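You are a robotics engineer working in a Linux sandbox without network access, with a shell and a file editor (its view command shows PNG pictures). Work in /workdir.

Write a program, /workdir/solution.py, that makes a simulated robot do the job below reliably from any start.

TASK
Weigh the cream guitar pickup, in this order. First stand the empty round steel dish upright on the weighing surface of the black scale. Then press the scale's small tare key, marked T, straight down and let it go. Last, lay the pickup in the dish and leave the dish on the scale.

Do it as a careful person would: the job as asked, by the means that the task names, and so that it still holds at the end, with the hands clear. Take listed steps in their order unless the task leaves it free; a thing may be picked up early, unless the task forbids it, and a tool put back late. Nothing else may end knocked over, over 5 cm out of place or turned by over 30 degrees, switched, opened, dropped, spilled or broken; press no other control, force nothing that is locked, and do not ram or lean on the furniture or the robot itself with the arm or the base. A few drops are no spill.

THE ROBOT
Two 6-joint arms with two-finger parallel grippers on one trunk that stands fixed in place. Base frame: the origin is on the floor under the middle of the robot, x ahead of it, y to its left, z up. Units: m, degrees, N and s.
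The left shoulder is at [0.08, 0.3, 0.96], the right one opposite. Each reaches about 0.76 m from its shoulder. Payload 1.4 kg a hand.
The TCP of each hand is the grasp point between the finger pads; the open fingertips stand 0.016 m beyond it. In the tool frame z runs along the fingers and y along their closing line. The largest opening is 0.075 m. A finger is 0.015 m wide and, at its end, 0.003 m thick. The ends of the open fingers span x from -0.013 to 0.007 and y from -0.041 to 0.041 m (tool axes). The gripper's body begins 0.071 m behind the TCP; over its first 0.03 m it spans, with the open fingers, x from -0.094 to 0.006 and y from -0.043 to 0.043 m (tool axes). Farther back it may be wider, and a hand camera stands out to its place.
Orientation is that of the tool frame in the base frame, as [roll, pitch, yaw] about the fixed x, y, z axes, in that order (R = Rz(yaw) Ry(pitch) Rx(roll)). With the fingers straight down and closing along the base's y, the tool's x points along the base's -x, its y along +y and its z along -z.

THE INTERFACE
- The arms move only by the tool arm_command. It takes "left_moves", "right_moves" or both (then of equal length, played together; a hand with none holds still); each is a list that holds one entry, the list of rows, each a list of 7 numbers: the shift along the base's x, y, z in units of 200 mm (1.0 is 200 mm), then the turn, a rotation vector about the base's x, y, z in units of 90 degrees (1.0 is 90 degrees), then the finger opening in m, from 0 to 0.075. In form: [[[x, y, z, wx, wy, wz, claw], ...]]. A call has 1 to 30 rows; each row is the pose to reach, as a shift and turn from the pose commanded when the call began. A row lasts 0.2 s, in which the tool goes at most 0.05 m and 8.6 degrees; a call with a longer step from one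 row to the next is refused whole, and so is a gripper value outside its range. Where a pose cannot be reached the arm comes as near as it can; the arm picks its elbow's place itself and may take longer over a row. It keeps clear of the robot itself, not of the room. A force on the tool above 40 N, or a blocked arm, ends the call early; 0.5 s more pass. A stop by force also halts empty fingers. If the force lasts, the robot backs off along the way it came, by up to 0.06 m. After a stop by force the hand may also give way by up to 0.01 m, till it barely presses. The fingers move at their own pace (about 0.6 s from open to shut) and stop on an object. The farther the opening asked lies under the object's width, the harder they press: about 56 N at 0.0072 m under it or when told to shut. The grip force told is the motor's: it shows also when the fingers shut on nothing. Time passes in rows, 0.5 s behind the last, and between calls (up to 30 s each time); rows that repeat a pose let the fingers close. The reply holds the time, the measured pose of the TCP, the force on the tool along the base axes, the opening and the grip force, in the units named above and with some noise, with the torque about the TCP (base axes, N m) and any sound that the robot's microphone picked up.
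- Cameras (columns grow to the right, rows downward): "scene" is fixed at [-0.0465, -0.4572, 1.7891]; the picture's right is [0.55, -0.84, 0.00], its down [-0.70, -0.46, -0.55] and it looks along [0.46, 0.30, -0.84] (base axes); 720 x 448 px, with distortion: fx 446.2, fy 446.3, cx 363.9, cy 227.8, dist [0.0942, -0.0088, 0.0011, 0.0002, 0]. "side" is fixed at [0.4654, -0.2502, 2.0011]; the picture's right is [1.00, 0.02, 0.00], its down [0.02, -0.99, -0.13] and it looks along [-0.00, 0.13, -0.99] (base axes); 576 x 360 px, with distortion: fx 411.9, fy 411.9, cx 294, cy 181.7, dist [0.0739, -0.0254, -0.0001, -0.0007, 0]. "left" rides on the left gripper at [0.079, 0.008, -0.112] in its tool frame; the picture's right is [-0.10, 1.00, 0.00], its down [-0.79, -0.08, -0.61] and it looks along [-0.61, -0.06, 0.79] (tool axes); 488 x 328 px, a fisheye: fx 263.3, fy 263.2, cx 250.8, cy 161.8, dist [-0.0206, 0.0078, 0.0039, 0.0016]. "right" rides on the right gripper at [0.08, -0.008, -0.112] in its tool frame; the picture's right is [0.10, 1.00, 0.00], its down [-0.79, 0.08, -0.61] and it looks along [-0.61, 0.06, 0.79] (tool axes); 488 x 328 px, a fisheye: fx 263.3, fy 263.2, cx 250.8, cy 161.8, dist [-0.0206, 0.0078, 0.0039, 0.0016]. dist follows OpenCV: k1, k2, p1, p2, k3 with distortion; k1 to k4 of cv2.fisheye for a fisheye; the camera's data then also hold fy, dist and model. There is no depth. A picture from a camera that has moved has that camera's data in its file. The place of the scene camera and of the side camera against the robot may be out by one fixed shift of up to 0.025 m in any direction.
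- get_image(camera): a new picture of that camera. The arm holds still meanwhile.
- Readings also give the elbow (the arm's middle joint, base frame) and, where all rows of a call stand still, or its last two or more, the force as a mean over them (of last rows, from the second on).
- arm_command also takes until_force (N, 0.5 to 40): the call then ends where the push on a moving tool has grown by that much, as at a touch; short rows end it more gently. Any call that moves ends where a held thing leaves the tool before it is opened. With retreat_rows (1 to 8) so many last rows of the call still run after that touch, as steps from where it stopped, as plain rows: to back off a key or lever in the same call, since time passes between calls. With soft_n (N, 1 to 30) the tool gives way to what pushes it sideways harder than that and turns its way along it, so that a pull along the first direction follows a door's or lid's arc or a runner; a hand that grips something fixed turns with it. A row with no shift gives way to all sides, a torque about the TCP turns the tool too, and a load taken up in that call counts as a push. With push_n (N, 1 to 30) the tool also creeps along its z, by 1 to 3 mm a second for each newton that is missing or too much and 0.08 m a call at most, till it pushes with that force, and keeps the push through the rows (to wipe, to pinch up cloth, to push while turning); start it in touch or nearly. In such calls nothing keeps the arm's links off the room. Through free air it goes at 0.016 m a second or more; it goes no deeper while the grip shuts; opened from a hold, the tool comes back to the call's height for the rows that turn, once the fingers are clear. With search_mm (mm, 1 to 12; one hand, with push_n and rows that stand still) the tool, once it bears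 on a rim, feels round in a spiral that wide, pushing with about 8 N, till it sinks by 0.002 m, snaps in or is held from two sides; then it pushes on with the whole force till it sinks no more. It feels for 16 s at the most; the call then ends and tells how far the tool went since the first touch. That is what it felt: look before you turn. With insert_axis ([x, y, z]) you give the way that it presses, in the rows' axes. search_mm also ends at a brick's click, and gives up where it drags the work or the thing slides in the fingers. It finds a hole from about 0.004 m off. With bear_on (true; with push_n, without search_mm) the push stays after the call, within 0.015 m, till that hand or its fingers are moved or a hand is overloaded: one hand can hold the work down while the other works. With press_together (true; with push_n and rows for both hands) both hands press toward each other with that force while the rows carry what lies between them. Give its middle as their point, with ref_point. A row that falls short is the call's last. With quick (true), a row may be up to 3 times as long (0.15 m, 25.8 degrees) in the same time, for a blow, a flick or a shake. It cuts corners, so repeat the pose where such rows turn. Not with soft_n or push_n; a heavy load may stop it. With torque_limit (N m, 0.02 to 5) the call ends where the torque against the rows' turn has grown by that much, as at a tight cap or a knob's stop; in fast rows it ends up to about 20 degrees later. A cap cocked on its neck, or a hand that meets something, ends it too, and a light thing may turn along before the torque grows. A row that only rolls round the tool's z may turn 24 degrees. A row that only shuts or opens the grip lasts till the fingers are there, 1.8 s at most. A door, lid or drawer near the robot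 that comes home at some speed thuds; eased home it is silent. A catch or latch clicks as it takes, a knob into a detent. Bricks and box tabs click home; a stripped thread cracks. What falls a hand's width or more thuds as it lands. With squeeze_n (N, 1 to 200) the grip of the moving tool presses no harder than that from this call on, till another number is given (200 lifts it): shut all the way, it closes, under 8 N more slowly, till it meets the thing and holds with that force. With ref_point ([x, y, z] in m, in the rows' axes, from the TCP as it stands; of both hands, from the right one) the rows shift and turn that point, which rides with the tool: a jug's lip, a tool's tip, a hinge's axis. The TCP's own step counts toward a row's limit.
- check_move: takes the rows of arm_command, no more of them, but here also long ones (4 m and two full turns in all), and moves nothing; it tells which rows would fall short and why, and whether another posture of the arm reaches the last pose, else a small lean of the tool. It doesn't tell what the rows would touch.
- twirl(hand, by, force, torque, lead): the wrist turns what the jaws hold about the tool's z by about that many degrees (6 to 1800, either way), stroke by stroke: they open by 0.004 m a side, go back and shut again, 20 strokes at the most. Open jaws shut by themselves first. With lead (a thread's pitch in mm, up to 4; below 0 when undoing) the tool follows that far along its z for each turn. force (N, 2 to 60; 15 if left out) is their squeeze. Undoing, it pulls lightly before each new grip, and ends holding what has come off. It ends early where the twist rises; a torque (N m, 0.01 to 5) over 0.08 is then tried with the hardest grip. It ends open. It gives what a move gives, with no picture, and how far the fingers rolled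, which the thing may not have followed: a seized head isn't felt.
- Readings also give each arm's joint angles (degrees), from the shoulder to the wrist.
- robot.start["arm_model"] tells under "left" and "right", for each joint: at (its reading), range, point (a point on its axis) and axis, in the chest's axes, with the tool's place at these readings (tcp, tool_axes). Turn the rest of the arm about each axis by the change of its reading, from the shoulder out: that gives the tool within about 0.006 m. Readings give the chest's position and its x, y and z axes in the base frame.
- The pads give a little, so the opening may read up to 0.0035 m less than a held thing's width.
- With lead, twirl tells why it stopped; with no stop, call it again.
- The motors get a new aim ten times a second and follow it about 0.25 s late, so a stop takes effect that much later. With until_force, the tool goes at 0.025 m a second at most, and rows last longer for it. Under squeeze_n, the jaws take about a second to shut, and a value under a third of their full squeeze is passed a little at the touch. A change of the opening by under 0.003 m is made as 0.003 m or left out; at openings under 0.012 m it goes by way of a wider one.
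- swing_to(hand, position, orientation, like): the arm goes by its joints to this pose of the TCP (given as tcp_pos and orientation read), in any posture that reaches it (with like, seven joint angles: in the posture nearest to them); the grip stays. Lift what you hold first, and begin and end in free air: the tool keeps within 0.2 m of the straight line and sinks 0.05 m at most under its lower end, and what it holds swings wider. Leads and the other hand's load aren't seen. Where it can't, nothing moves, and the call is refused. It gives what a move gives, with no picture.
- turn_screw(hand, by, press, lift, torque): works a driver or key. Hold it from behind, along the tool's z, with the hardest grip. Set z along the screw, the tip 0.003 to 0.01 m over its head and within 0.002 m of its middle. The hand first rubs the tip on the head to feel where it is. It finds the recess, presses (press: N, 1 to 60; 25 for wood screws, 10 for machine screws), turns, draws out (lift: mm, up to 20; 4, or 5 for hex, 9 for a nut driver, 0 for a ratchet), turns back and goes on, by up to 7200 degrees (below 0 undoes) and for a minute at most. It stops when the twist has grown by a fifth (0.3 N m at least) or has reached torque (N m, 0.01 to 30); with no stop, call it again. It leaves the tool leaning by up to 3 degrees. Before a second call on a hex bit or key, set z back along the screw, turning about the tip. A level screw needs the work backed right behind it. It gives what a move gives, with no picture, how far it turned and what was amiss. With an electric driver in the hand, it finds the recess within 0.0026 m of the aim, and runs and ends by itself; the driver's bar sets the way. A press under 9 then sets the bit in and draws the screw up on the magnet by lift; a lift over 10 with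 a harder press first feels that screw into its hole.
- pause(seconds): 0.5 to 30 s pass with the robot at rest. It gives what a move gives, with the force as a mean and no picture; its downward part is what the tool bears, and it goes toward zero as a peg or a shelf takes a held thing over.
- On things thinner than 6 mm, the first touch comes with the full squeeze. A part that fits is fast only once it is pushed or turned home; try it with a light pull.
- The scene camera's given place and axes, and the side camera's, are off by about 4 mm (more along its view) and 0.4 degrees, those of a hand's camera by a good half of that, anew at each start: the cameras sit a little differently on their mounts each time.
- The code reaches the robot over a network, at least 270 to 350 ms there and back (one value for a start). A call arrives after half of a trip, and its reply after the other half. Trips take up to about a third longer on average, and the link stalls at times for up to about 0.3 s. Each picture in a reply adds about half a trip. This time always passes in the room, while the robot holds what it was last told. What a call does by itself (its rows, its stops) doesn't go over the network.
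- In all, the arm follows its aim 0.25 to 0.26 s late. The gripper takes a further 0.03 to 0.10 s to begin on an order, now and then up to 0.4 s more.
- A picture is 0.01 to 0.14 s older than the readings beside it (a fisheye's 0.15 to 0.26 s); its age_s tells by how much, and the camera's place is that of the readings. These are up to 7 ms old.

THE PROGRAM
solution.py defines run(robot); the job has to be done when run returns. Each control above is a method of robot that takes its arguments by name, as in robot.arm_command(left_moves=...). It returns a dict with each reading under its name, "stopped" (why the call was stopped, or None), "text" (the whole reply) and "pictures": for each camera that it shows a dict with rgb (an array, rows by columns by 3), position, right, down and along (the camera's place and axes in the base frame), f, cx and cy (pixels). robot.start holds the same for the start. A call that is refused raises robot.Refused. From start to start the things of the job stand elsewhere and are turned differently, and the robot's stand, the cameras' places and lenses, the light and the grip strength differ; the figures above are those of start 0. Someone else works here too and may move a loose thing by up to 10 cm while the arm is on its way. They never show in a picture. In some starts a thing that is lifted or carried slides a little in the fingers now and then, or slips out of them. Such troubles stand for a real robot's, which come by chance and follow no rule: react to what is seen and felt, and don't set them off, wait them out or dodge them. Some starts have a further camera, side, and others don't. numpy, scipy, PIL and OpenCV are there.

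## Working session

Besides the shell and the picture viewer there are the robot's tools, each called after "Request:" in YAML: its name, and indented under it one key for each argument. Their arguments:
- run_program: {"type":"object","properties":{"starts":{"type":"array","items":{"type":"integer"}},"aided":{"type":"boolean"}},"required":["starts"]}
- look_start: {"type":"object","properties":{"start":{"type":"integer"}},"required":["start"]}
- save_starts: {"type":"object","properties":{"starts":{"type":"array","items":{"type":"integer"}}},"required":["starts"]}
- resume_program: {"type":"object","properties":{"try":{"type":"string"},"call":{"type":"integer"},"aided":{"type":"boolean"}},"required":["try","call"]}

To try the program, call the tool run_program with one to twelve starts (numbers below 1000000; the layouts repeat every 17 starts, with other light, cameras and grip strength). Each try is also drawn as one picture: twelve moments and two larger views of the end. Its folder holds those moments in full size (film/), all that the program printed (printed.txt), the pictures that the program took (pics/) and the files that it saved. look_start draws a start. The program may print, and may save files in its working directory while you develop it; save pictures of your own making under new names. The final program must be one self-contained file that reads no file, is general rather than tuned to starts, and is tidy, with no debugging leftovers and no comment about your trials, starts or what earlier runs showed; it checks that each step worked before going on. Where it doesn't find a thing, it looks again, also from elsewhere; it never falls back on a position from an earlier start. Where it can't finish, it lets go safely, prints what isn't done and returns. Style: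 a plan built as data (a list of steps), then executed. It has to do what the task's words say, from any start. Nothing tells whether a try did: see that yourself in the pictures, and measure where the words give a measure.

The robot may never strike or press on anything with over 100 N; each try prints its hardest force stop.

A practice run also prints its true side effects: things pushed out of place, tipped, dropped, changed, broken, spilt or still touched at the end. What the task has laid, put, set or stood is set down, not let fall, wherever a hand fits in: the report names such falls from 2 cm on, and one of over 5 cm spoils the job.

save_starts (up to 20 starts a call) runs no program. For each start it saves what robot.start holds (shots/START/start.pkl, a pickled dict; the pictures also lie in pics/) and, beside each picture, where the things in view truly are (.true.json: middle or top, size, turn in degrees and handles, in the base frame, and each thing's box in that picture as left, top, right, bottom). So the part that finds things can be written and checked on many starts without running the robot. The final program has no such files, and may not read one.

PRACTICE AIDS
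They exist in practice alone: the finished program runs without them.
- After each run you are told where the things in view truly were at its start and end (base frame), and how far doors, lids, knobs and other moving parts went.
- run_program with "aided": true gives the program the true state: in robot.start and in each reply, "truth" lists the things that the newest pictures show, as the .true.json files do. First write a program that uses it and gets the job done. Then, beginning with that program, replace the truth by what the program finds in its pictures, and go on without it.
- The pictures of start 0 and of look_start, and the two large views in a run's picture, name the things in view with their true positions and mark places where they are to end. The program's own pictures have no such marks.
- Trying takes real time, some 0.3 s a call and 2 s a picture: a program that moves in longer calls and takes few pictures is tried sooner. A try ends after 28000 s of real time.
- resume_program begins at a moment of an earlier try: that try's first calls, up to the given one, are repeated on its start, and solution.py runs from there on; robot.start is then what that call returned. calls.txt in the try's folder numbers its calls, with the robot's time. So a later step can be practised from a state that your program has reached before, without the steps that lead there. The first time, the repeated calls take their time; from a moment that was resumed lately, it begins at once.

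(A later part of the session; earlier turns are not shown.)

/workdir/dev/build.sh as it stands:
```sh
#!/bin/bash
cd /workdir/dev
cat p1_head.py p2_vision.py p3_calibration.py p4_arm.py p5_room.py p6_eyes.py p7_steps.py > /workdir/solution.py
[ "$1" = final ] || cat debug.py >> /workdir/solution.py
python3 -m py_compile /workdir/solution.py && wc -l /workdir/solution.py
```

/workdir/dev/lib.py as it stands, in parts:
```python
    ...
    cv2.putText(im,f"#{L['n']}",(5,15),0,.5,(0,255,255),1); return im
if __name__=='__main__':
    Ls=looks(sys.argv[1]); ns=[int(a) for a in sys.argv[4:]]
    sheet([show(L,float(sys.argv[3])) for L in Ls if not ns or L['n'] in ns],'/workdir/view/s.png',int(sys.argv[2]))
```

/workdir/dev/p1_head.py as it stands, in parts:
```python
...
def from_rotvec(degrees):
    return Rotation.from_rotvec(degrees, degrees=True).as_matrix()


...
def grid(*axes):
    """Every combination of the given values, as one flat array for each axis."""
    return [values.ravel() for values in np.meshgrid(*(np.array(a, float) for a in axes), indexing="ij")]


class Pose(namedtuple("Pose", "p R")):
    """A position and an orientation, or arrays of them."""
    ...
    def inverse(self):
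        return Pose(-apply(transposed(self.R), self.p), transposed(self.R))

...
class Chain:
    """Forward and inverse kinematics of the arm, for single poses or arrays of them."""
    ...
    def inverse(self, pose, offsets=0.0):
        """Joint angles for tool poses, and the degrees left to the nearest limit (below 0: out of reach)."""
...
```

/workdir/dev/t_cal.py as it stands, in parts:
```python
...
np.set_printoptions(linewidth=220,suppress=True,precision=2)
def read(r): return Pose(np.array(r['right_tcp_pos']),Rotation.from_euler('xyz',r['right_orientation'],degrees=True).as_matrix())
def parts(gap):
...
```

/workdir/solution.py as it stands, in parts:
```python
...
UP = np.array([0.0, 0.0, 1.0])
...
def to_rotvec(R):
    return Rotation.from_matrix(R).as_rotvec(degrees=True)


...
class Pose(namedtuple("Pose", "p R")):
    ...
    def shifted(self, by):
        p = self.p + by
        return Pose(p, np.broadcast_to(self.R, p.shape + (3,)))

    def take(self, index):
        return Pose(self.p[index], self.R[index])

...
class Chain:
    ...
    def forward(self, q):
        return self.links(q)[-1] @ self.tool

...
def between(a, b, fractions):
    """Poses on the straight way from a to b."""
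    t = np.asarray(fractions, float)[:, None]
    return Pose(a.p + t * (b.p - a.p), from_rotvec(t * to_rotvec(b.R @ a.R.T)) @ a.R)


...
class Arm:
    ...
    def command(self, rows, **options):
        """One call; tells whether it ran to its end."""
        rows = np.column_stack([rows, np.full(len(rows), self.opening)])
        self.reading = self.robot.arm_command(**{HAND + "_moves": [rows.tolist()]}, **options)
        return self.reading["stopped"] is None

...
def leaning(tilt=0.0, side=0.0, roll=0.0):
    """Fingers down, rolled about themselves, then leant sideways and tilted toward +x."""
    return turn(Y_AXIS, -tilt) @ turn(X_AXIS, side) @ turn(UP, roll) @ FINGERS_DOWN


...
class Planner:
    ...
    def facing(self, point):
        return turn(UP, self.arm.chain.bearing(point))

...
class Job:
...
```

```bash
cd /workdir/dev; cat > lag.py <<'E'
from lib import *
import matplotlib; matplotlib.use('Agg'); import matplotlib.pyplot as plt
def load(run):
    C,st=pickle.load(open(f'/workdir/runs/{run}/cmds.pkl','rb')); ch=Chain(st)
    cmd=Pose(np.array(st['right_tcp_pos']),Rotation.from_euler('xyz',st['right_orientation'],degrees=True).as_matrix())
    Q=[ch.inverse(cmd)[0]]; A=[Q[0]]
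    for c in C:
        r=c['rows'][-1]; cmd=Pose(cmd.p+.2*r[:3],from_rotvec(90*r[3:6])@cmd.R)
        A.append(ch.inverse(cmd)[0]); Q.append(ch.inverse(Pose(*c['read']))[0])
    return C,np.array(A),np.array(Q)
if __name__=='__main__':
    fig,ax=plt.subplots(6,len(sys.argv)-1,figsize=(18,12),squeeze=False)
    for k,run in enumerate(sys.argv[1:]):
        C,A,Q=load(run); E=A-Q; D=np.diff(Q,axis=0); n=np.array([c['n'] for c in C])
        for j in range(6):
            ax[j,k].plot(n,E[1:,j],'-',c='.8'); ax[j,k].scatter(n,E[1:,j],c=np.where(D[:,j]>.15,'r',np.where(D[:,j]<-.15,'b','k')),s=np.clip(6+np.abs(D[:,j])*3,6,40),zorder=3); ax[j,k].grid()
    plt.tight_layout(); plt.savefig('/workdir/view/s.png',dpi=90)
E
python3 lag.py 007_start4 007_start27; grep -h 'NEAR\|SPOT\|==' ../runs/007_start4/dbg.txt ../runs/007_start27/dbg.txt
```

```text
== get_ready
SPOT scale [556.3 -19.9 899.9] -2.2 score 0.83 ERR [0.  0.7 0. ] yaw 87.8 true tilt 0
SPOT pickup [ 502.2 -219.   901.5] -1.7 score 0.94 ERR [ 0.9 -2.2  0. ] yaw 0.3 true tilt 0
== move_dish
SPOT dish [ 616.1 -357.6  901.5] 0.0 score 0.55 ERR [ 1.8 -0.7  0. ] yaw -29.0 true tilt 0
SPOT dish [ 614.7 -356.5  901.5] 0.0 score 0.61 ERR [0.4 0.3 0. ] yaw -29.0 true tilt 0
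NEAR score 0.62 [ 614.2 -356.7  902.7] tilt 1.3 vs expected [-0.5 -0.1  1.2] [ 1.  -0.8  0. ] ERR [-0.4 -0.2  1.2] yaw -29.0 true tilt 0
NEAR score 0.60 [ 611.1 -350.7  940.1] tilt 4.5 vs expected [-1.1 -2.9  0.6] [0.8 4.1 0. ] ERR [-1.5  1.8  3.5] yaw -35.6 true tilt 4
NEAR score 0.62 [563.7 -17.6 941.7] tilt 0.5 vs expected [-6.9 -0.7  1.3] [-0.1  0.3 -0. ] ERR [-10.7  -0.3   6.4] yaw -35.0 true tilt 0
== probe
SPOT dish [583.7 -19.7 919.2] 0.0 score 0.56 ERR [-0.7 -2.5  0. ] yaw -64.0 true tilt 0
== press_key
== probe
== move_pickup
SPOT pickup [ 502.5 -219.3  900.6] 178.1 score 0.86 ERR [-0. -2.  0.] yaw 0.1 true tilt 0
SPOT pickup None
== probe
== get_ready
SPOT scale [ 582.4 -111.7  898.4] -1.6 score 0.84 ERR [0.  0.5 0. ] yaw 88.4 true tilt 0
SPOT pickup [ 520.5 -325.8  899.2] 26.0 score 0.93 ERR [ 0.2 -2.9  0. ] yaw 0.0 true tilt 0
== move_dish
SPOT dish [ 613.2 -517.7  899.2] 0.0 score 0.50 ERR [ 1.8 -2.8  0. ] yaw 23.0 true tilt 0
SPOT dish [ 615.2 -519.5  899.2] 0.0 score 0.55 ERR [ 3.8 -4.6  0. ] yaw 23.0 true tilt 0
SPOT dish [ 621.  -517.1  899.2] 0.0 score 0.49 ERR [ 9.7 -2.2  0. ] yaw 23.0 true tilt 0
NEAR score 0.55 [ 616.6 -516.8  904. ] tilt 1.1 vs expected [-4.4  0.3  4.9] [-0.5 -1.   0. ] ERR [ 4.9 -1.7  4.8] yaw 23.0 true tilt 0
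NEAR score 0.63 [ 602.7 -502.6  915. ] tilt 9.5 vs expected [-3.7  1.4  5.7] [0.7 5.2 0.1] ERR [4.7 3.5 7.5] yaw 13.4 true tilt 9
NEAR score 0.64 [ 589.6 -117.2  941.6] tilt 0.8 vs expected [-4.3 -3.3 -0.1] [ 0.3 -0.3  0. ] ERR [-6.7  2.5  5.1] yaw 13.3 true tilt 0
== probe
SPOT dish [ 601.3 -116.2  916.4] 0.0 score 0.63 ERR [ 0.2 -2.5  0. ] yaw -6.0 true tilt 0
== press_key
== probe
== move_pickup
SPOT pickup [ 520.  -324.   898.3] 29.9 score 0.91 ERR [-1.1 -1.8  0. ] yaw -1.1 true tilt 0
SPOT pickup [ 521.1 -323.9  898.9] 31.1 score 0.80 ERR [-0.1 -1.8  0. ] yaw 0.1 true tilt 0
== probeTraceback (most recent call last):
  File "/workdir/dev/lag.py", line 2, in <module>
    import matplotlib; matplotlib.use('Agg'); import matplotlib.pyplot as plt
    ^^^^^^^^^^^^^^^^^
ModuleNotFoundError: No module named 'matplotlib'
```

View /workdir/view/s.png

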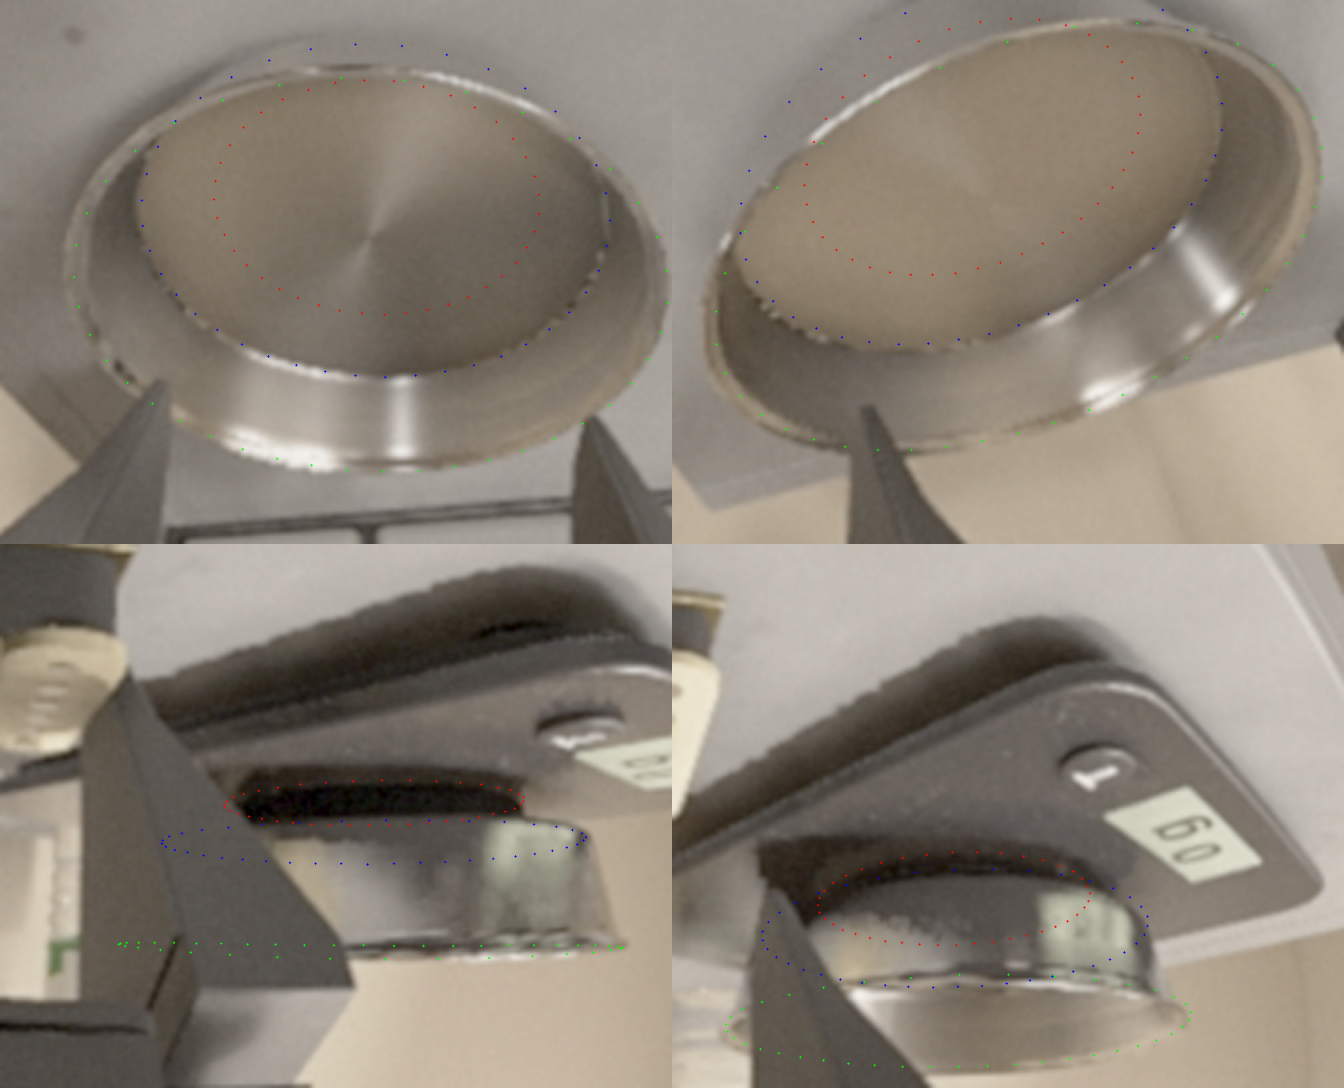

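```bash
cd /workdir/dev; python3 - <<'E'
s=open('lag.py').read()
s=s.replace("import matplotlib; matplotlib.use('Agg'); import matplotlib.pyplot as plt\n","")
s=s[:s.index("if __name__")]+'''if __name__=='__main__':
    cols=[]
    for k,run in enumerate(sys.argv[1:]):
        C,A,Q=load(run); E=A-Q; D=np.diff(Q,axis=0); n=np.array([c['n'] for c in C]); rows=[]
        for j in range(6):
            im=np.full((190,850,3),255,np.uint8); X=(n/n.max()*820+15).astype(int); Y=(95-E[1:,j]*35).astype(int)
            for g in (-2,-1,0,1,2): cv2.line(im,(0,95-35*g),(850,95-35*g),(120,)*3 if g==0 else (225,)*3)
            cv2.polylines(im,[np.c_[X,Y].astype(np.int32)],False,(200,200,200))
            for x,y,d,c in zip(X,Y,D[:,j],C):
                cv2.circle(im,(int(x),int(y)),int(np.clip(2+abs(d)/2,2,5)),(0,0,255) if d>.15 else (255,0,0) if d<-.15 else (0,0,0),-1)
                if .001<c['gap']<.037 and j==0: cv2.circle(im,(int(x),185),3,(0,160,0),-1)
            im[-1]=0; rows.append(im)
        cols.append(np.vstack(rows))
    cv2.imwrite('/workdir/view/s.png',np.hstack(cols))
'''
open('lag.py','w').write(s)
E
python3 lag.py 007_start4 007_start27; sed -n '/== move_dish/,/== press_key/p' ../runs/007_start27/dbg.txt | cut -c1-150 | sed -n '16,80p'
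```

```text
LOOK #23 scale_seen False q [-0.1  0.   1.2  2.4 -0.5 -1.5] scale [ 575.3 -112.9  899.2] -0.1 slack [0. 0. 0.]
SPOT dish [ 621.  -517.1  899.2] 0.0 score 0.49 ERR [ 9.7 -2.2  0. ] yaw 23.0 true tilt 0
NEAR score 0.55 [ 616.6 -516.8  904. ] tilt 1.1 vs expected [-4.4  0.3  4.9] [-0.5 -1.   0. ] ERR [ 4.9 -1.7  4.8] yaw 23.0 true tilt 0
  #24 t61 n5 d[  9.4  -3.6 -31. ] p[ 550.3 -498.2  946.5] F[11.1 -3.5  2.6] gap 40.1/0   
  #25 t62 n3 d[ 1.6 -1.   8.2] p[ 552.9 -500.2  960. ] F[-3.4  1.2 -1.3] gap 40.1/0   
  #26 t64 n3 d[-0.7  0.9 -5.8] p[ 551.7 -498.6  953.4] F[ 4.7 -1.9  2.3] gap 40.1/0   
 settle True err [-0.3  0.7 -1. ] [0.1 0.2 0. ] q [-21.   49.4  39.6  70.5 107.9  81.8]
  #27 t65 n4 d[  2.3  -4.9 -18.8] p[ 553.7 -501.8  928.9] F[ 8.3 -2.8  1.4] gap 40.1/0   
  #28 t67 n3 d[-0.1 -1.4  5.8] p[ 553.7 -502.5  936.5] F[ 7.8 -2.8  2.6] gap 40.1/0   
  #29 t68 n3 d[-0.  -0.8 -2.2] p[ 554.8 -503.3  942.1] F[-4.7  1.8 -1.6] gap 40.1/0   
  #30 t69 n3 d[-1.  -0.  -7.9] p[ 555.  -503.2  938.6] F[-6.6  2.2 -1.5] gap 40.1/0   
  #31 t71 n3 d[-1.2 -0.1 -4.2] p[ 554.3 -503.8  936.8] F[ 0.9 -0.7  1.3] gap 40.1/0   
 settle True err [ 0.7 -0.5  2.4] [ 0.  -0.2  0.2] q [-21.5  49.   44.3  65.6 107.7  81.2]
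  #32 t73 n5 d[0. 0. 0.] p[ 554.1 -502.   942.1] F[-3.2  0.5  1.7] gap 2.4/60   
  #33 t75 n6 d[-4.3  8.4 39.7] p[ 541.1 -494.   957.9] F[-7.   2.2 -5. ] gap 2.4/60   
  #34 t77 n5 d[ 9.   0.2 25.1] p[ 571.1 -504.3  984.7] F[-9.8  2.1 -9.2] gap 2.4/60   
  #35 t78 n4 d[-19.8  10.   -3.9] p[ 558.2 -497.5  972.5] F[ 7.1 -4.  -4.2] gap 2.4/60   
  #36 t80 n4 d[-7.5  3.4  9.4] p[ 566.8 -500.2 1008.8] F[-9.2  2.5 -9.2] gap 2.4/60   
  #37 t82 n5 d[-15.1   5.7 -28.3] p[ 542.6 -490.   957.1] F[ 7.6 -3.5 -4.3] gap 2.4/60   
 settle False err [ -8.2   4.2 -25. ] [ 1.5  4.  -0.1] q [-20.6  53.3  30.7  79.6 107.6  82.3]
LOOK #38 scale_seen False q [-0.1  0.   1.2  2.4 -0.5 -1.5] scale [ 575.3 -112.9  899.2] -0.1 slack [0. 0. 0.]
NEAR score 0.63 [ 602.7 -502.6  915. ] tilt 9.5 vs expected [-3.7  1.4  5.7] [0.7 5.2 0.1] ERR [4.7 3.5 7.5] yaw 13.4 true tilt 9
  #39 t88 n22 d[-12.3 365.5  16.1] p[ 492.6 -125.7  977.6] F[-5.5 -3.5 -5.7] gap 2.4/61   
  #40 t90 n6 d[36.8 -9.7 -4.6] p[ 526.7 -132.3  959.5] F[5.5 3.7 0.3] gap 2.4/60   
  #41 t91 n3 d[ 2.6 -2.6 11.7] p[ 528.2 -135.9  966.3] F[ 4.9  2.9 -2.8] gap 2.4/60   
  #42 t92 n3 d[1.2 1.1 4.6] p[ 529.4 -137.6  968.9] F[ 1.6  0.7 -3.5] gap 2.4/60   
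  #43 t94 n3 d[0.1 2.9 1.8] p[ 529.9 -135.6  972.6] F[-0.3 -1.2 -4.6] gap 2.4/61   
 settle True err [ 0.4 -0.9  2. ] [-0.1 -0.4 -0. ] q [ 21.2  33.   64.4  59.7 110.6  93.3]
LOOK #44 scale_seen True q [-0.1 -0.2  1.3  2.6 -0.4 -1.5] scale [ 575.1 -112.7  898.4] -0.1 slack [-0.4 -0.1 -0.2]
NEAR score 0.64 [ 589.6 -117.2  941.6] tilt 0.8 vs expected [-4.3 -3.3 -0.1] [ 0.3 -0.3  0. ] ERR [-6.7  2.5  5.1] yaw 13.3 true tilt 0
  #45 t96 n3 d[ 3.9  4.6 -9.5] p[ 531.5 -134.   974.4] F[-5.3 -3.5 -5.1] gap 2.4/60   
  #46 t98 n3 d[  1.    2.  -10.7] p[ 533.8 -132.6  965.8] F[-1.3 -0.8 -2.6] gap 2.4/60   
  #47 t99 n3 d[-1.5  0.5 -1.7] p[ 533.3 -129.8  965.8] F[ 0.4 -0.4 -1.3] gap 2.4/60   
  #48 t100 n3 d[-0.9 -2.4 -1.7] p[ 532.4 -131.1  961.7] F[ 0.8 -0.4 -2.2] gap 2.4/60   
  #49 t102 n3 d[-0.1 -1.1  2.5] p[ 532.1 -132.1  961.5] F[ 1.6  0.5 -2.1] gap 2.4/60   
 settle True err [-0.3  0.  -2.6] [-0.2  0.2  0.2] q [ 21.5  35.3  63.1  59.8 110.6  93.4]
  #50 t103 n3 d[ 0.4  0.  -5.3] p[ 532.2 -132.5  957.7] F[ 1.8  0.7 -1. ] gap 2.4/60   
  #51 t104 n3 d[ 0.2  0.4 -1.4] p[ 532.8 -132.1  954.6] F[ 4.4  2.5 -0.4] gap 2.4/60   
  #52 t106 n3 d[-0.5  0.   1.6] p[ 532.8 -131.6  954.5] F[ 2.2  2.4 -1.7] gap 2.4/60   
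  #53 t107 n3 d[-0.5 -0.5  1.7] p[ 532.9 -132.   954.6] F[ 3.6  1.  -2. ] gap 2.4/61   
  #54 t109 n3 d[-0.6 -0.1  1.6] p[ 532.9 -132.2  954.8] F[ 4.6  2.1 -1.5] gap 2.4/60   
 settle True err [ 0.6 -0.1 -1.4] [ 0.   0.1 -0.2] q [ 21.5  35.2  64.8  58.  110.6  93.7]
== probe
  #55 t110 n3 d[-0. -0. -4.] p[ 533.  -132.4  954. ] F[6.1 3.4 0.7] gap 2.4/60   
  #56 t112 n3 d[-0. -0. -4.] p[ 532.9 -132.3  953.2] F[7.1 4.3 1.6] gap 2.4/59   
  #57 t113 n3 d[-0. -0. -4.] p[ 532.  -131.5  952.6] F[7.  3.6 3.4] gap 2.4/60   
  #58 t114 n3 d[-0. -0. -4.] p[ 531.9 -131.4  952.1] F[3.5 2.3 3.2] gap 2.4/60   
  #59 t116 n3 d[-0. -0. -4.] p[ 531.9 -131.3  951.5] F[2.6 1.6 3.4] gap 2.4/60   
  #60 t117 n3 d[-0. -0. -4.] p[ 531.9 -131.5  951. ] F[4.1 1.5 4.8] gap 2.4/60   
  #61 t118 n3 d[-0. -0. -4.] p[ 531.8 -131.7  950.7] F[4.1 1.2 5.7] gap 2.4/60   
  #62 t120 n4 d[0. 0. 8.] p[ 532.  -132.4  951. ] F[-3.9 -1.6 -0.4] gap 2.4/60   
  #63 t122 n5 d[0. 0. 0.] p[ 537.7 -130.2  954.6] F[-4.6 -1.5 -2.3] gap 28.6/0   
  #64 t124 n7 d[-13.1   5.2  49.9] p[ 531.4 -124.6  999.6] F[-1.2 -2.5 -2.2] gap 28.6/0   
  #65 t130 n25 d[13.8 -5.8  7.4] p[ 545.8 -126.9 1019.4] F[-2.4 -1.4 -1.6] gap 75.1/0   
LOOK #66 scale_seen False q [-0.1 -0.2  1.3  2.6 -0.4 -1.5] scale [ 575.1 -112.7  898.4] -0.1 slack [0. 0. 0.]
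SPOT dish [ 601.3 -116.2  916.4] 0.0 score 0.63 ERR [ 0.2 -2.5  0. ] yaw -6.0 true tilt 0
== press_key
```

View /workdir/view/s.png

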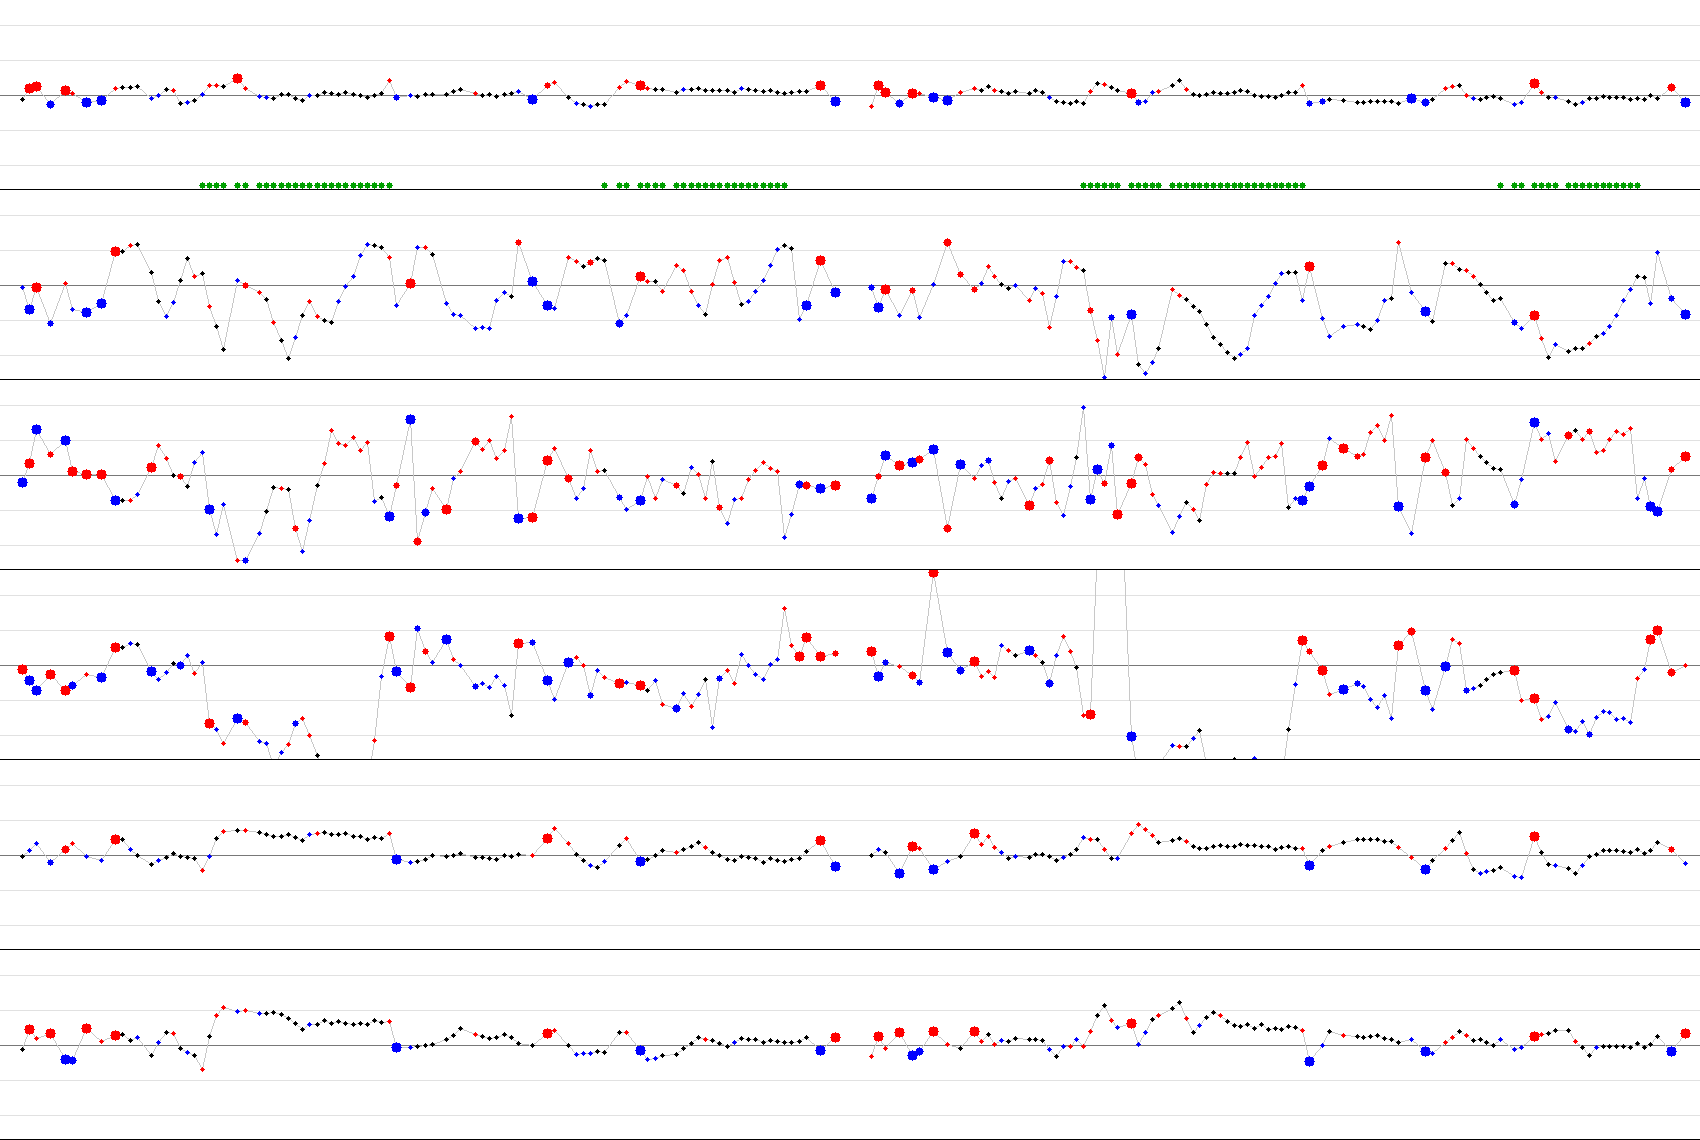

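```bash
cd /workdir/dev; cat > x_lag.py <<'E'
import pickle
def run(robot):
    job=Job(robot); arm=job.arm; ch=arm.chain; log=[]; S={'aim':arm.read_pose}
    def send(Q,hold=1,tag=''):
        G=ch.forward(np.array(Q)); a=S['aim']
        rows=np.hstack([(G.p-a.p)/.2,to_rotvec(G.R@a.R.T)/90]); rows=np.vstack([rows]+[rows[-1:]]*hold)
        arm.command(rows); S['aim']=G.take(-1)
        log.append((tag,Q[-1],arm.joints,arm.reading['right_ft_force'],arm.reading['right_ft_torque'],arm.reading['stopped'],arm.reading['text']))
    def go(q,n=None,hold=1,tag=''):
        q0=ch.inverse(S['aim'])[0]; n=n or int(np.abs(q-q0).sum()/4)+1
        Q=np.linspace(q0,q,n+1)[1:]
        for i in range(0,n,26): send(Q[i:i+26],hold,tag)
    p=arm.read_pose
    send(ch.inverse(between(p,p.shifted(UP*.11),np.arange(1,6)/5))[0],tag='up')
    rng=np.random.default_rng(1)
    for P,tilt in (([.42,-.35,1.03],20),([.56,-.1,1.02],35)):
        P=np.array(P); q0=ch.inverse(Pose(P,job.planner.facing(P)@leaning(tilt)))[0]; go(q0,tag='base')
        for d in (3,-3,3,-3):
            go(q0+d*np.array([1,-.5,1,1,1,1]),tag=f'big{d}')
        for d in (1,-1):
            for i in range(9):
                go(ch.inverse(S['aim'])[0]+d*.4*np.array([1,-1,1,1,1,1]),tag=f'small{d}')
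        for d in (3,-3,3,-3):
            go(q0+d*np.array([1,.5,-1,1,1,1]),n=12,tag=f'slow{d}')
        go(q0,hold=10,tag='hold'); go(q0,hold=10,tag='hold')
    try: print(robot.check_move(right_moves=[[[1.5,0,0,0,0,0,.075]]])['text'][:600])
    except Exception as e: print(e)
    pickle.dump(log,open('log.pkl','wb'))
E
./build.sh final; cat x_lag.py >> ../solution.py
```

```text
1127 /workdir/solution.py
```

Request:
run_program:
  starts: [6]
  aided: true

```text
start 6: the program ran to its end; ended at 121 s after 61 calls; force stops 0; side effects: none; picture: runs/008_start6/film.png
truly, at the start (base frame, m): steel parts dish middle [0.628, -0.339, 0.921], turned -91.0 degrees; bench scale pan top [0.608, 0.014, 0.918], turned -90.0 degrees; bench scale tare button middle [0.504, -0.041, 0.919], slid to -0.0 (shut 0.0, open 0.002); cream humbucker pickup middle [0.692, -0.163, 0.909], turned -100.0 degrees; parts dish top [0.628, -0.339, 0.914], turned -91.0 degrees; bench scale middle [0.59, 0.014, 0.909], turned -90.0 degrees; bottom left parts cabinet drawer middle [0.813, -0.264, 0.929], slid to 0.0 (shut 0.0, open 0.125); bottom second parts cabinet drawer middle [0.813, -0.361, 0.929], slid to 0.0 (shut 0.0, open 0.125); third left parts cabinet drawer middle [0.813, -0.264, 1.002], slid to 0.0 (shut 0.0, open 0.125); third second parts cabinet drawer middle [0.813, -0.361, 1.002], slid to 0.0 (shut 0.0, open 0.125); right cupboard door middle [0.457, -0.425, 0.47], turned to 0.0 degrees (shut 0.0, open 105.0); tremolo spring middle [0.8, -0.482, 0.916], turned -171.0 degrees; spare bridge post middle [0.8, -0.459, 0.995], turned -171.0 degrees; tremolo spring middle [0.812, -0.458, 0.916], turned -180.0 degrees; bottom third parts cabinet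 drawer middle [0.813, -0.458, 0.929], slid to 0.0 (shut 0.0, open 0.125); spare bridge post middle [0.812, -0.435, 0.995], turned 180.0 degrees
truly, at the end (base frame, m): steel parts dish middle [0.628, -0.339, 0.921], turned -91.0 degrees; bench scale pan top [0.608, 0.014, 0.918], turned -90.0 degrees; bench scale tare button middle [0.504, -0.041, 0.919], slid to -0.0 (shut 0.0, open 0.002); cream humbucker pickup middle [0.692, -0.163, 0.909], turned -100.0 degrees; parts dish top [0.628, -0.339, 0.914], turned -91.0 degrees; bench scale middle [0.59, 0.014, 0.909], turned -90.0 degrees; black control knob middle [0.794, -0.265, 0.993], turned -180.0 degrees; neck screw middle [0.79, -0.24, 0.915], turned -180.0 degrees; potentiometer middle [0.794, -0.265, 1.073], turned 180.0 degrees; neck screw middle [0.778, -0.268, 0.915], turned -171.0 degrees; third left parts cabinet drawer middle [0.813, -0.264, 1.002], slid to 0.0 (shut 0.0, open 0.125); second left parts cabinet drawer middle [0.813, -0.264, 1.075], slid to 0.0 (shut 0.0, open 0.125); bottom left parts cabinet drawer middle [0.813, -0.264, 0.929], slid to 0.0 (shut 0.0, open 0.125); black control knob middle [0.829, -0.265, 0.993], turned -180.0 degrees; water bottle middle [0.81, 0.084, 1.006], turned -180.0 degrees; neck screw middle [0.802, -0.285, 0.915], turned 171.0 degrees
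truly, parts that move: bench scale tare button slides from 0 (shut) to 2 (open) mm: -0 at the start, -0 to -0 on the way, -0 at the end; bottom left parts cabinet drawer slides from 0 (shut) to 125 (open) mm: 0 at the start, 0 to 0 on the way, 0 at the end; bottom second parts cabinet drawer slides from 0 (shut) to 125 (open) mm: 0 at the start, 0 to 0 on the way, 0 at the end; third left parts cabinet drawer slides from 0 (shut) to 125 (open) mm: 0 at the start, 0 to 0 on the way, 0 at the end; third second parts cabinet drawer slides from 0 (shut) to 125 (open) mm: 0 at the start, 0 to 0 on the way, 0 at the end; right cupboard door turns from 0 (shut) to 105 (open) degrees: 0 at the start, 0 to 0 on the way, 0 at the end; bottom third parts cabinet drawer slides from 0 (shut) to 125 (open) mm: 0 at the start, 0 to 0 on the way, 0 at the end; second left parts cabinet drawer slides from 0 (shut) to 125 (open) mm: 0 at the start, 0 to 0 on the way, 0 at the end
right hand would fall short: row 1 (row 1: the arm can't take that pose from this posture; short by 0.283 m and 0.0 degrees; no clear posture reaches the last pose from here)
```

```bash
cd /workdir/runs/008_start6; python3 - <<'E'
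import pickle,numpy as np
np.set_printoptions(linewidth=220,suppress=True,precision=2,floatmode='fixed',sign=' ')
L=pickle.load(open('log.pkl','rb')); prev=L[0][2]
for tag,qc,q,F,T,st,txt in L:
    print(f'{tag:8s}',qc-q,'moved',np.round(q-prev,1),F,st or ''); prev=q
print(L[-1][-1])
E
```

```text
up       [ 0.12 -0.03 -0.09  0.12  0.00  0.12] moved [ 0.00  0.00  0.00  0.00  0.00  0.00] [-3.4, 0.4, -3.0] 
base     [-0.31 -0.83  0.49 -0.56 -0.01 -0.02] moved [ -7.20 -11.80   8.20 -15.00   0.40   0.40] [3.9, -0.2, 1.4] 
big3     [ 0.15 -0.52  0.41  0.10  0.23  0.25] moved [ 2.50 -1.80  3.10  2.30  2.80  2.70] [2.8, -2.0, 1.0] 
big-3    [-0.16  0.19  0.03 -0.43 -0.21 -0.14] moved [-5.70  2.30 -5.60 -5.50 -5.60 -5.60] [-4.0, 1.8, -2.9] 
big3     [ 0.08 -0.46  0.52 -0.07  0.17  0.37] moved [ 5.80 -2.30  5.50  5.60  5.60  5.50] [2.2, -0.1, -0.2] 
big-3    [-0.24  0.16 -0.06 -0.29 -0.46 -0.04] moved [-5.70  2.40 -5.40 -5.80 -5.40 -5.60] [-3.7, 1.2, -3.1] 
small1   [ 0.07 -0.23 -0.26  0.30 -0.12  0.29] moved [ 0.10 -0.00  0.60 -0.20  0.10  0.10] [4.1, -0.3, 2.2] 
small1   [ 0.29 -0.46 -0.07  0.45  0.26  0.45] moved [ 0.20 -0.20  0.20  0.20  0.00  0.20] [3.6, -1.3, 2.8] 
small1   [ 0.36 -0.58  0.16  0.26  0.35  0.18] moved [ 0.30 -0.30  0.20  0.60  0.30  0.70] [2.8, -0.3, 0.6] 
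small1   [ 0.08 -0.87  0.48  0.15  0.18  0.24] moved [ 0.70 -0.10  0.10  0.50  0.60  0.30] [2.4, 0.6, -0.8] 
small1   [ 0.35 -0.55  0.44  0.38  0.54  0.51] moved [ 0.10 -0.70  0.40  0.20  0.00  0.10] [3.1, -2.0, 2.2] 
small1   [ 0.08 -0.81  0.71  0.08  0.17  0.30] moved [ 0.70 -0.10  0.10  0.70  0.80  0.60] [3.2, -1.2, 1.5] 
small1   [ 0.38 -0.94  0.78 -0.15  0.44  0.14] moved [ 0.10 -0.30  0.30  0.60  0.10  0.60] [3.7, -1.7, 1.7] 
small1   [ 0.35 -0.59  0.46  0.23  0.49  0.42] moved [ 0.40 -0.70  0.70  0.00  0.30  0.10] [4.6, -1.0, 1.6] 
small1   [ 0.19 -0.89  0.72  0.17  0.22  0.12] moved [ 0.60 -0.10  0.10  0.50  0.70  0.70] [3.7, -1.1, 2.9] 
small-1  [-0.00 -0.52  0.31 -0.19 -0.18 -0.28] moved [-0.20  0.00  0.00 -0.00 -0.00 -0.00] [0.2, -0.5, -0.4] 
small-1  [-0.34 -0.15  0.06 -0.40 -0.32 -0.25] moved [-0.10  0.00 -0.10 -0.20 -0.30 -0.40] [-3.8, 0.5, -2.6] 
small-1  [-0.36  0.20 -0.19 -0.40 -0.52 -0.39] moved [-0.40  0.00 -0.10 -0.40 -0.20 -0.30] [-3.4, 1.0, -1.8] 
small-1  [-0.31  0.10  0.22 -0.33 -0.16 -0.19] moved [-0.40  0.50 -0.80 -0.50 -0.80 -0.60] [-3.9, 1.2, -3.0] 
small-1  [-0.39  0.27  0.04 -0.22 -0.51 -0.47] moved [-0.30  0.20 -0.20 -0.50 -0.10 -0.10] [-0.3, 1.0, 0.0] 
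small-1  [-0.19  0.48 -0.31 -0.41 -0.13 -0.24] moved [-0.60  0.20 -0.00 -0.20 -0.80 -0.60] [-3.7, 1.5, -3.1] 
small-1  [-0.35  0.40 -0.28 -0.56 -0.57 -0.51] moved [-0.20  0.50 -0.40 -0.20  0.00 -0.10] [-2.8, 1.1, -2.2] 
small-1  [-0.49  0.51 -0.14 -0.43 -0.76 -0.50] moved [-0.30  0.30 -0.50 -0.50 -0.20 -0.40] [-2.0, 1.8, -0.9] 
small-1  [-0.32  0.53 -0.40 -0.42 -0.34 -0.20] moved [-0.60  0.40 -0.10 -0.40 -0.80 -0.70] [-2.5, 0.9, -0.4] 
slow3    [ 0.24  0.09  0.18  0.04  0.47  0.28] moved [ 5.40  0.40 -0.60  5.50  5.20  5.50] [-4.5, -1.1, -3.1] 
slow-3   [-0.04 -0.52  0.15 -0.34 -0.28 -0.05] moved [-5.70 -2.40  6.00 -5.60 -5.20 -5.70] [-0.4, 1.1, -1.3] 
slow3    [ 0.27  0.70 -0.53  0.23  0.35  0.22] moved [ 5.70  1.80 -5.30  5.40  5.40  5.70] [-4.2, -0.1, -2.2] 
slow-3   [-0.24 -0.87  0.72 -0.65 -0.39 -0.34] moved [-5.50 -1.40  4.70 -5.10 -5.30 -5.40] [4.9, 0.9, 2.3] 
hold     [ 0.29  0.46 -0.27  0.01  0.23  0.35] moved [ 2.50  0.20 -2.00  2.30  2.40  2.30] [-3.7, -0.9, -2.6] 
hold     [ 0.27  0.54 -0.36  0.12  0.22  0.34] moved [ 0.00 -0.10  0.10 -0.10  0.00  0.00] [-3.8, 1.3, -2.4] 
base     [ 0.13  0.93 -0.81  0.03  0.05 -0.07] moved [ 28.70  29.50 -37.90  -5.90   0.20   0.40] [-11.6, -5.0, -7.0] 
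base     [ 0.16  1.33 -1.16  0.53  0.11 -0.12] moved [ 1.10  0.80 -1.10 -0.70 -0.10  0.10] [1.6, 0.2, 2.3] 
big3     [ 0.31 -0.25 -0.44  0.40  0.24  0.32] moved [ 2.90  0.10  2.30  3.10  2.90  2.60] [1.0, -0.9, -0.9] 
big-3    [-0.33 -0.27  0.21 -0.00 -0.44 -0.25] moved [-5.40  3.00 -6.70 -5.60 -5.30 -5.40] [9.4, 4.2, 3.3] 
big3     [ 0.40 -0.54 -0.30  0.56  0.53  0.49] moved [ 5.30 -2.70  6.50  5.40  5.00  5.30] [1.5, 0.3, -0.6] 
big-3    [-0.23  0.70 -0.99  0.42 -0.46 -0.42] moved [-5.40  1.80 -5.30 -5.90 -5.00 -5.10] [2.2, 1.2, 1.4] 
small1   [ 0.07  0.34 -0.64  0.43  0.02 -0.00] moved [ 0.10 -0.00  0.10  0.40 -0.10 -0.00] [5.2, 1.9, 2.5] 
small1   [ 0.31 -0.08 -0.76  0.67  0.39  0.30] moved [ 0.20  0.00  0.50  0.20  0.00  0.10] [1.8, -0.8, -0.8] 
small1   [ 0.29 -0.00 -1.60  1.36  0.23  0.15] moved [ 0.40 -0.50  1.20 -0.30  0.60  0.50] [1.0, 0.2, -0.3] 
small1   [ 0.34 -0.42 -0.93  0.91  0.65  0.37] moved [ 0.40  0.00 -0.30  0.90 -0.00  0.20] [6.6, 2.2, 2.1] 
small1   [ 0.24  0.11 -1.62  1.10  0.10  0.46] moved [ 0.50 -0.90  1.10  0.20  1.00  0.30] [8.0, 1.8, 2.1] 
small1   [ 0.32 -0.33 -0.05 -0.03  0.16  0.29] moved [ 0.30  0.00 -1.20  1.50  0.30  0.60] [-2.0, -2.2, -2.4] 
small1   [ 0.34 -0.41 -0.47  0.38  0.49  0.47] moved [ 0.40 -0.30  0.80 -0.00  0.10  0.20] [-0.1, -0.5, -1.1] 
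small1   [ 0.24 -0.42 -0.73  0.45  0.37  0.30] moved [ 0.50 -0.40  0.70  0.30  0.50  0.60] [6.1, 2.5, 2.7] 
small1   [ 0.16 -0.36 -0.43  0.29  0.28  0.15] moved [ 0.50 -0.50  0.10  0.60  0.50  0.60] [4.8, 1.7, 2.3] 
small-1  [-0.12  0.00 -0.06 -0.34 -0.11 -0.23] moved [-0.10  0.00 -0.80  0.20 -0.00 -0.00] [-0.9, -0.4, -1.0] 
small-1  [-0.35 -0.11  0.20  0.02 -0.37 -0.17] moved [-0.20  0.50 -0.70 -0.80 -0.10 -0.50] [3.1, 2.2, 1.6] 
small-1  [-0.33  0.26  0.48 -0.44 -0.38 -0.31] moved [-0.40  0.00 -0.70  0.10 -0.40 -0.30] [5.2, 2.0, 3.1] 
small-1  [-0.38  0.45  0.22 -0.47 -0.52 -0.12] moved [-0.40  0.20 -0.10 -0.40 -0.30 -0.60] [-3.4, -0.3, -0.9] 
small-1  [-0.19  0.44  0.14 -0.49 -0.30 -0.37] moved [-0.60  0.40 -0.30 -0.40 -0.60 -0.10] [-8.9, -3.3, -4.9] 
small-1  [-0.29  0.06  0.93 -0.81 -0.52 -0.31] moved [-0.30  0.80 -1.20 -0.10 -0.20 -0.50] [-7.0, -2.9, -3.5] 
small-1  [-0.29  0.05  0.88 -0.77 -0.51 -0.10] moved [-0.40  0.40 -0.40 -0.40 -0.40 -0.60] [-6.8, -1.4, -2.3] 
small-1  [-0.27  0.24 -0.15  0.06 -0.36 -0.11] moved [-0.40  0.20  0.60 -1.20 -0.50 -0.40] [2.3, 2.5, 1.7] 
small-1  [-0.26  0.29  0.47 -0.53 -0.48 -0.21] moved [-0.40  0.40 -1.00  0.20 -0.30 -0.30] [-5.1, -2.0, -3.2] 
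slow3    [ 0.37 -0.22  0.47 -0.32  0.47  0.38] moved [ 5.40  0.50  0.00  5.80  5.10  5.40] [3.1, 0.7, 2.5] 
slow-3   [-0.27 -0.74  0.64 -0.47 -0.53 -0.15] moved [-5.40 -2.50  5.80 -5.90 -5.00 -5.50] [-3.2, -0.4, -2.1] 
slow3    [ 0.36  0.43 -1.42  0.81  0.47  0.37] moved [ 5.40  1.80 -3.90  4.70  5.00  5.50] [5.8, 2.4, 1.7] 
slow-3   [-0.32 -0.95  0.68 -0.70 -0.40 -0.34] moved [-5.30 -1.60  3.90 -4.50 -5.10 -5.30] [1.2, 0.2, -0.3] 
hold     [ 0.10  0.57 -0.82  0.65  0.15  0.07] moved [ 2.60 -0.00 -1.50  1.70  2.50  2.60] [-2.8, -2.6, -1.0] 
hold     [ 0.09  0.54 -0.74  0.60  0.14  0.06] moved [ 0.00  0.00 -0.10  0.00  0.00  0.00] [-2.6, -1.4, -1.9] 
time: 120.3
left_tcp_pos: [0.3975, 0.3024, 0.8868]
left_orientation: [179.8, 0.3, -179.9]
left_ft_force: [0.4, -0.3, -0.8]
left_mean force: [-0.16, -0.17, -0.05]
left_ft_torque: [0.02, 0.0, -0.01]
left_finger_gap: 0.075
left_grasp_force: 0.1
left_joint angles: [-0.3, 26.5, 0.0, 93.1, 60.1, 90.2, -0.3]
left_elbow: [0.1981, 0.3008, 1.196]
right_tcp_pos: [0.5602, -0.1004, 1.0216]
right_orientation: [179.9, 35.4, -158.2]
right_ft_force: [-2.6, -1.4, -1.9]
right_mean force: [-2.51, -1.51, -1.36]
right_ft_torque: [0.03, -0.04, 0.08]
right_finger_gap: 0.075
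right_grasp_force: 0.0
right_joint angles: [21.7, 42.9, 0.0, 40.0, 61.7, 89.9, -0.1]
right_elbow: [0.2462, -0.2258, 1.153]
right joints allow a turn about the tool's z of: [120.0, -120.0]
chest position: [0.0, -0.0001, 0.9602]
chest axes: [[1.0, 0.0, 0.0], [0.0, 1.0, 0.0], [0.0, 0.0, 1.0]]
```

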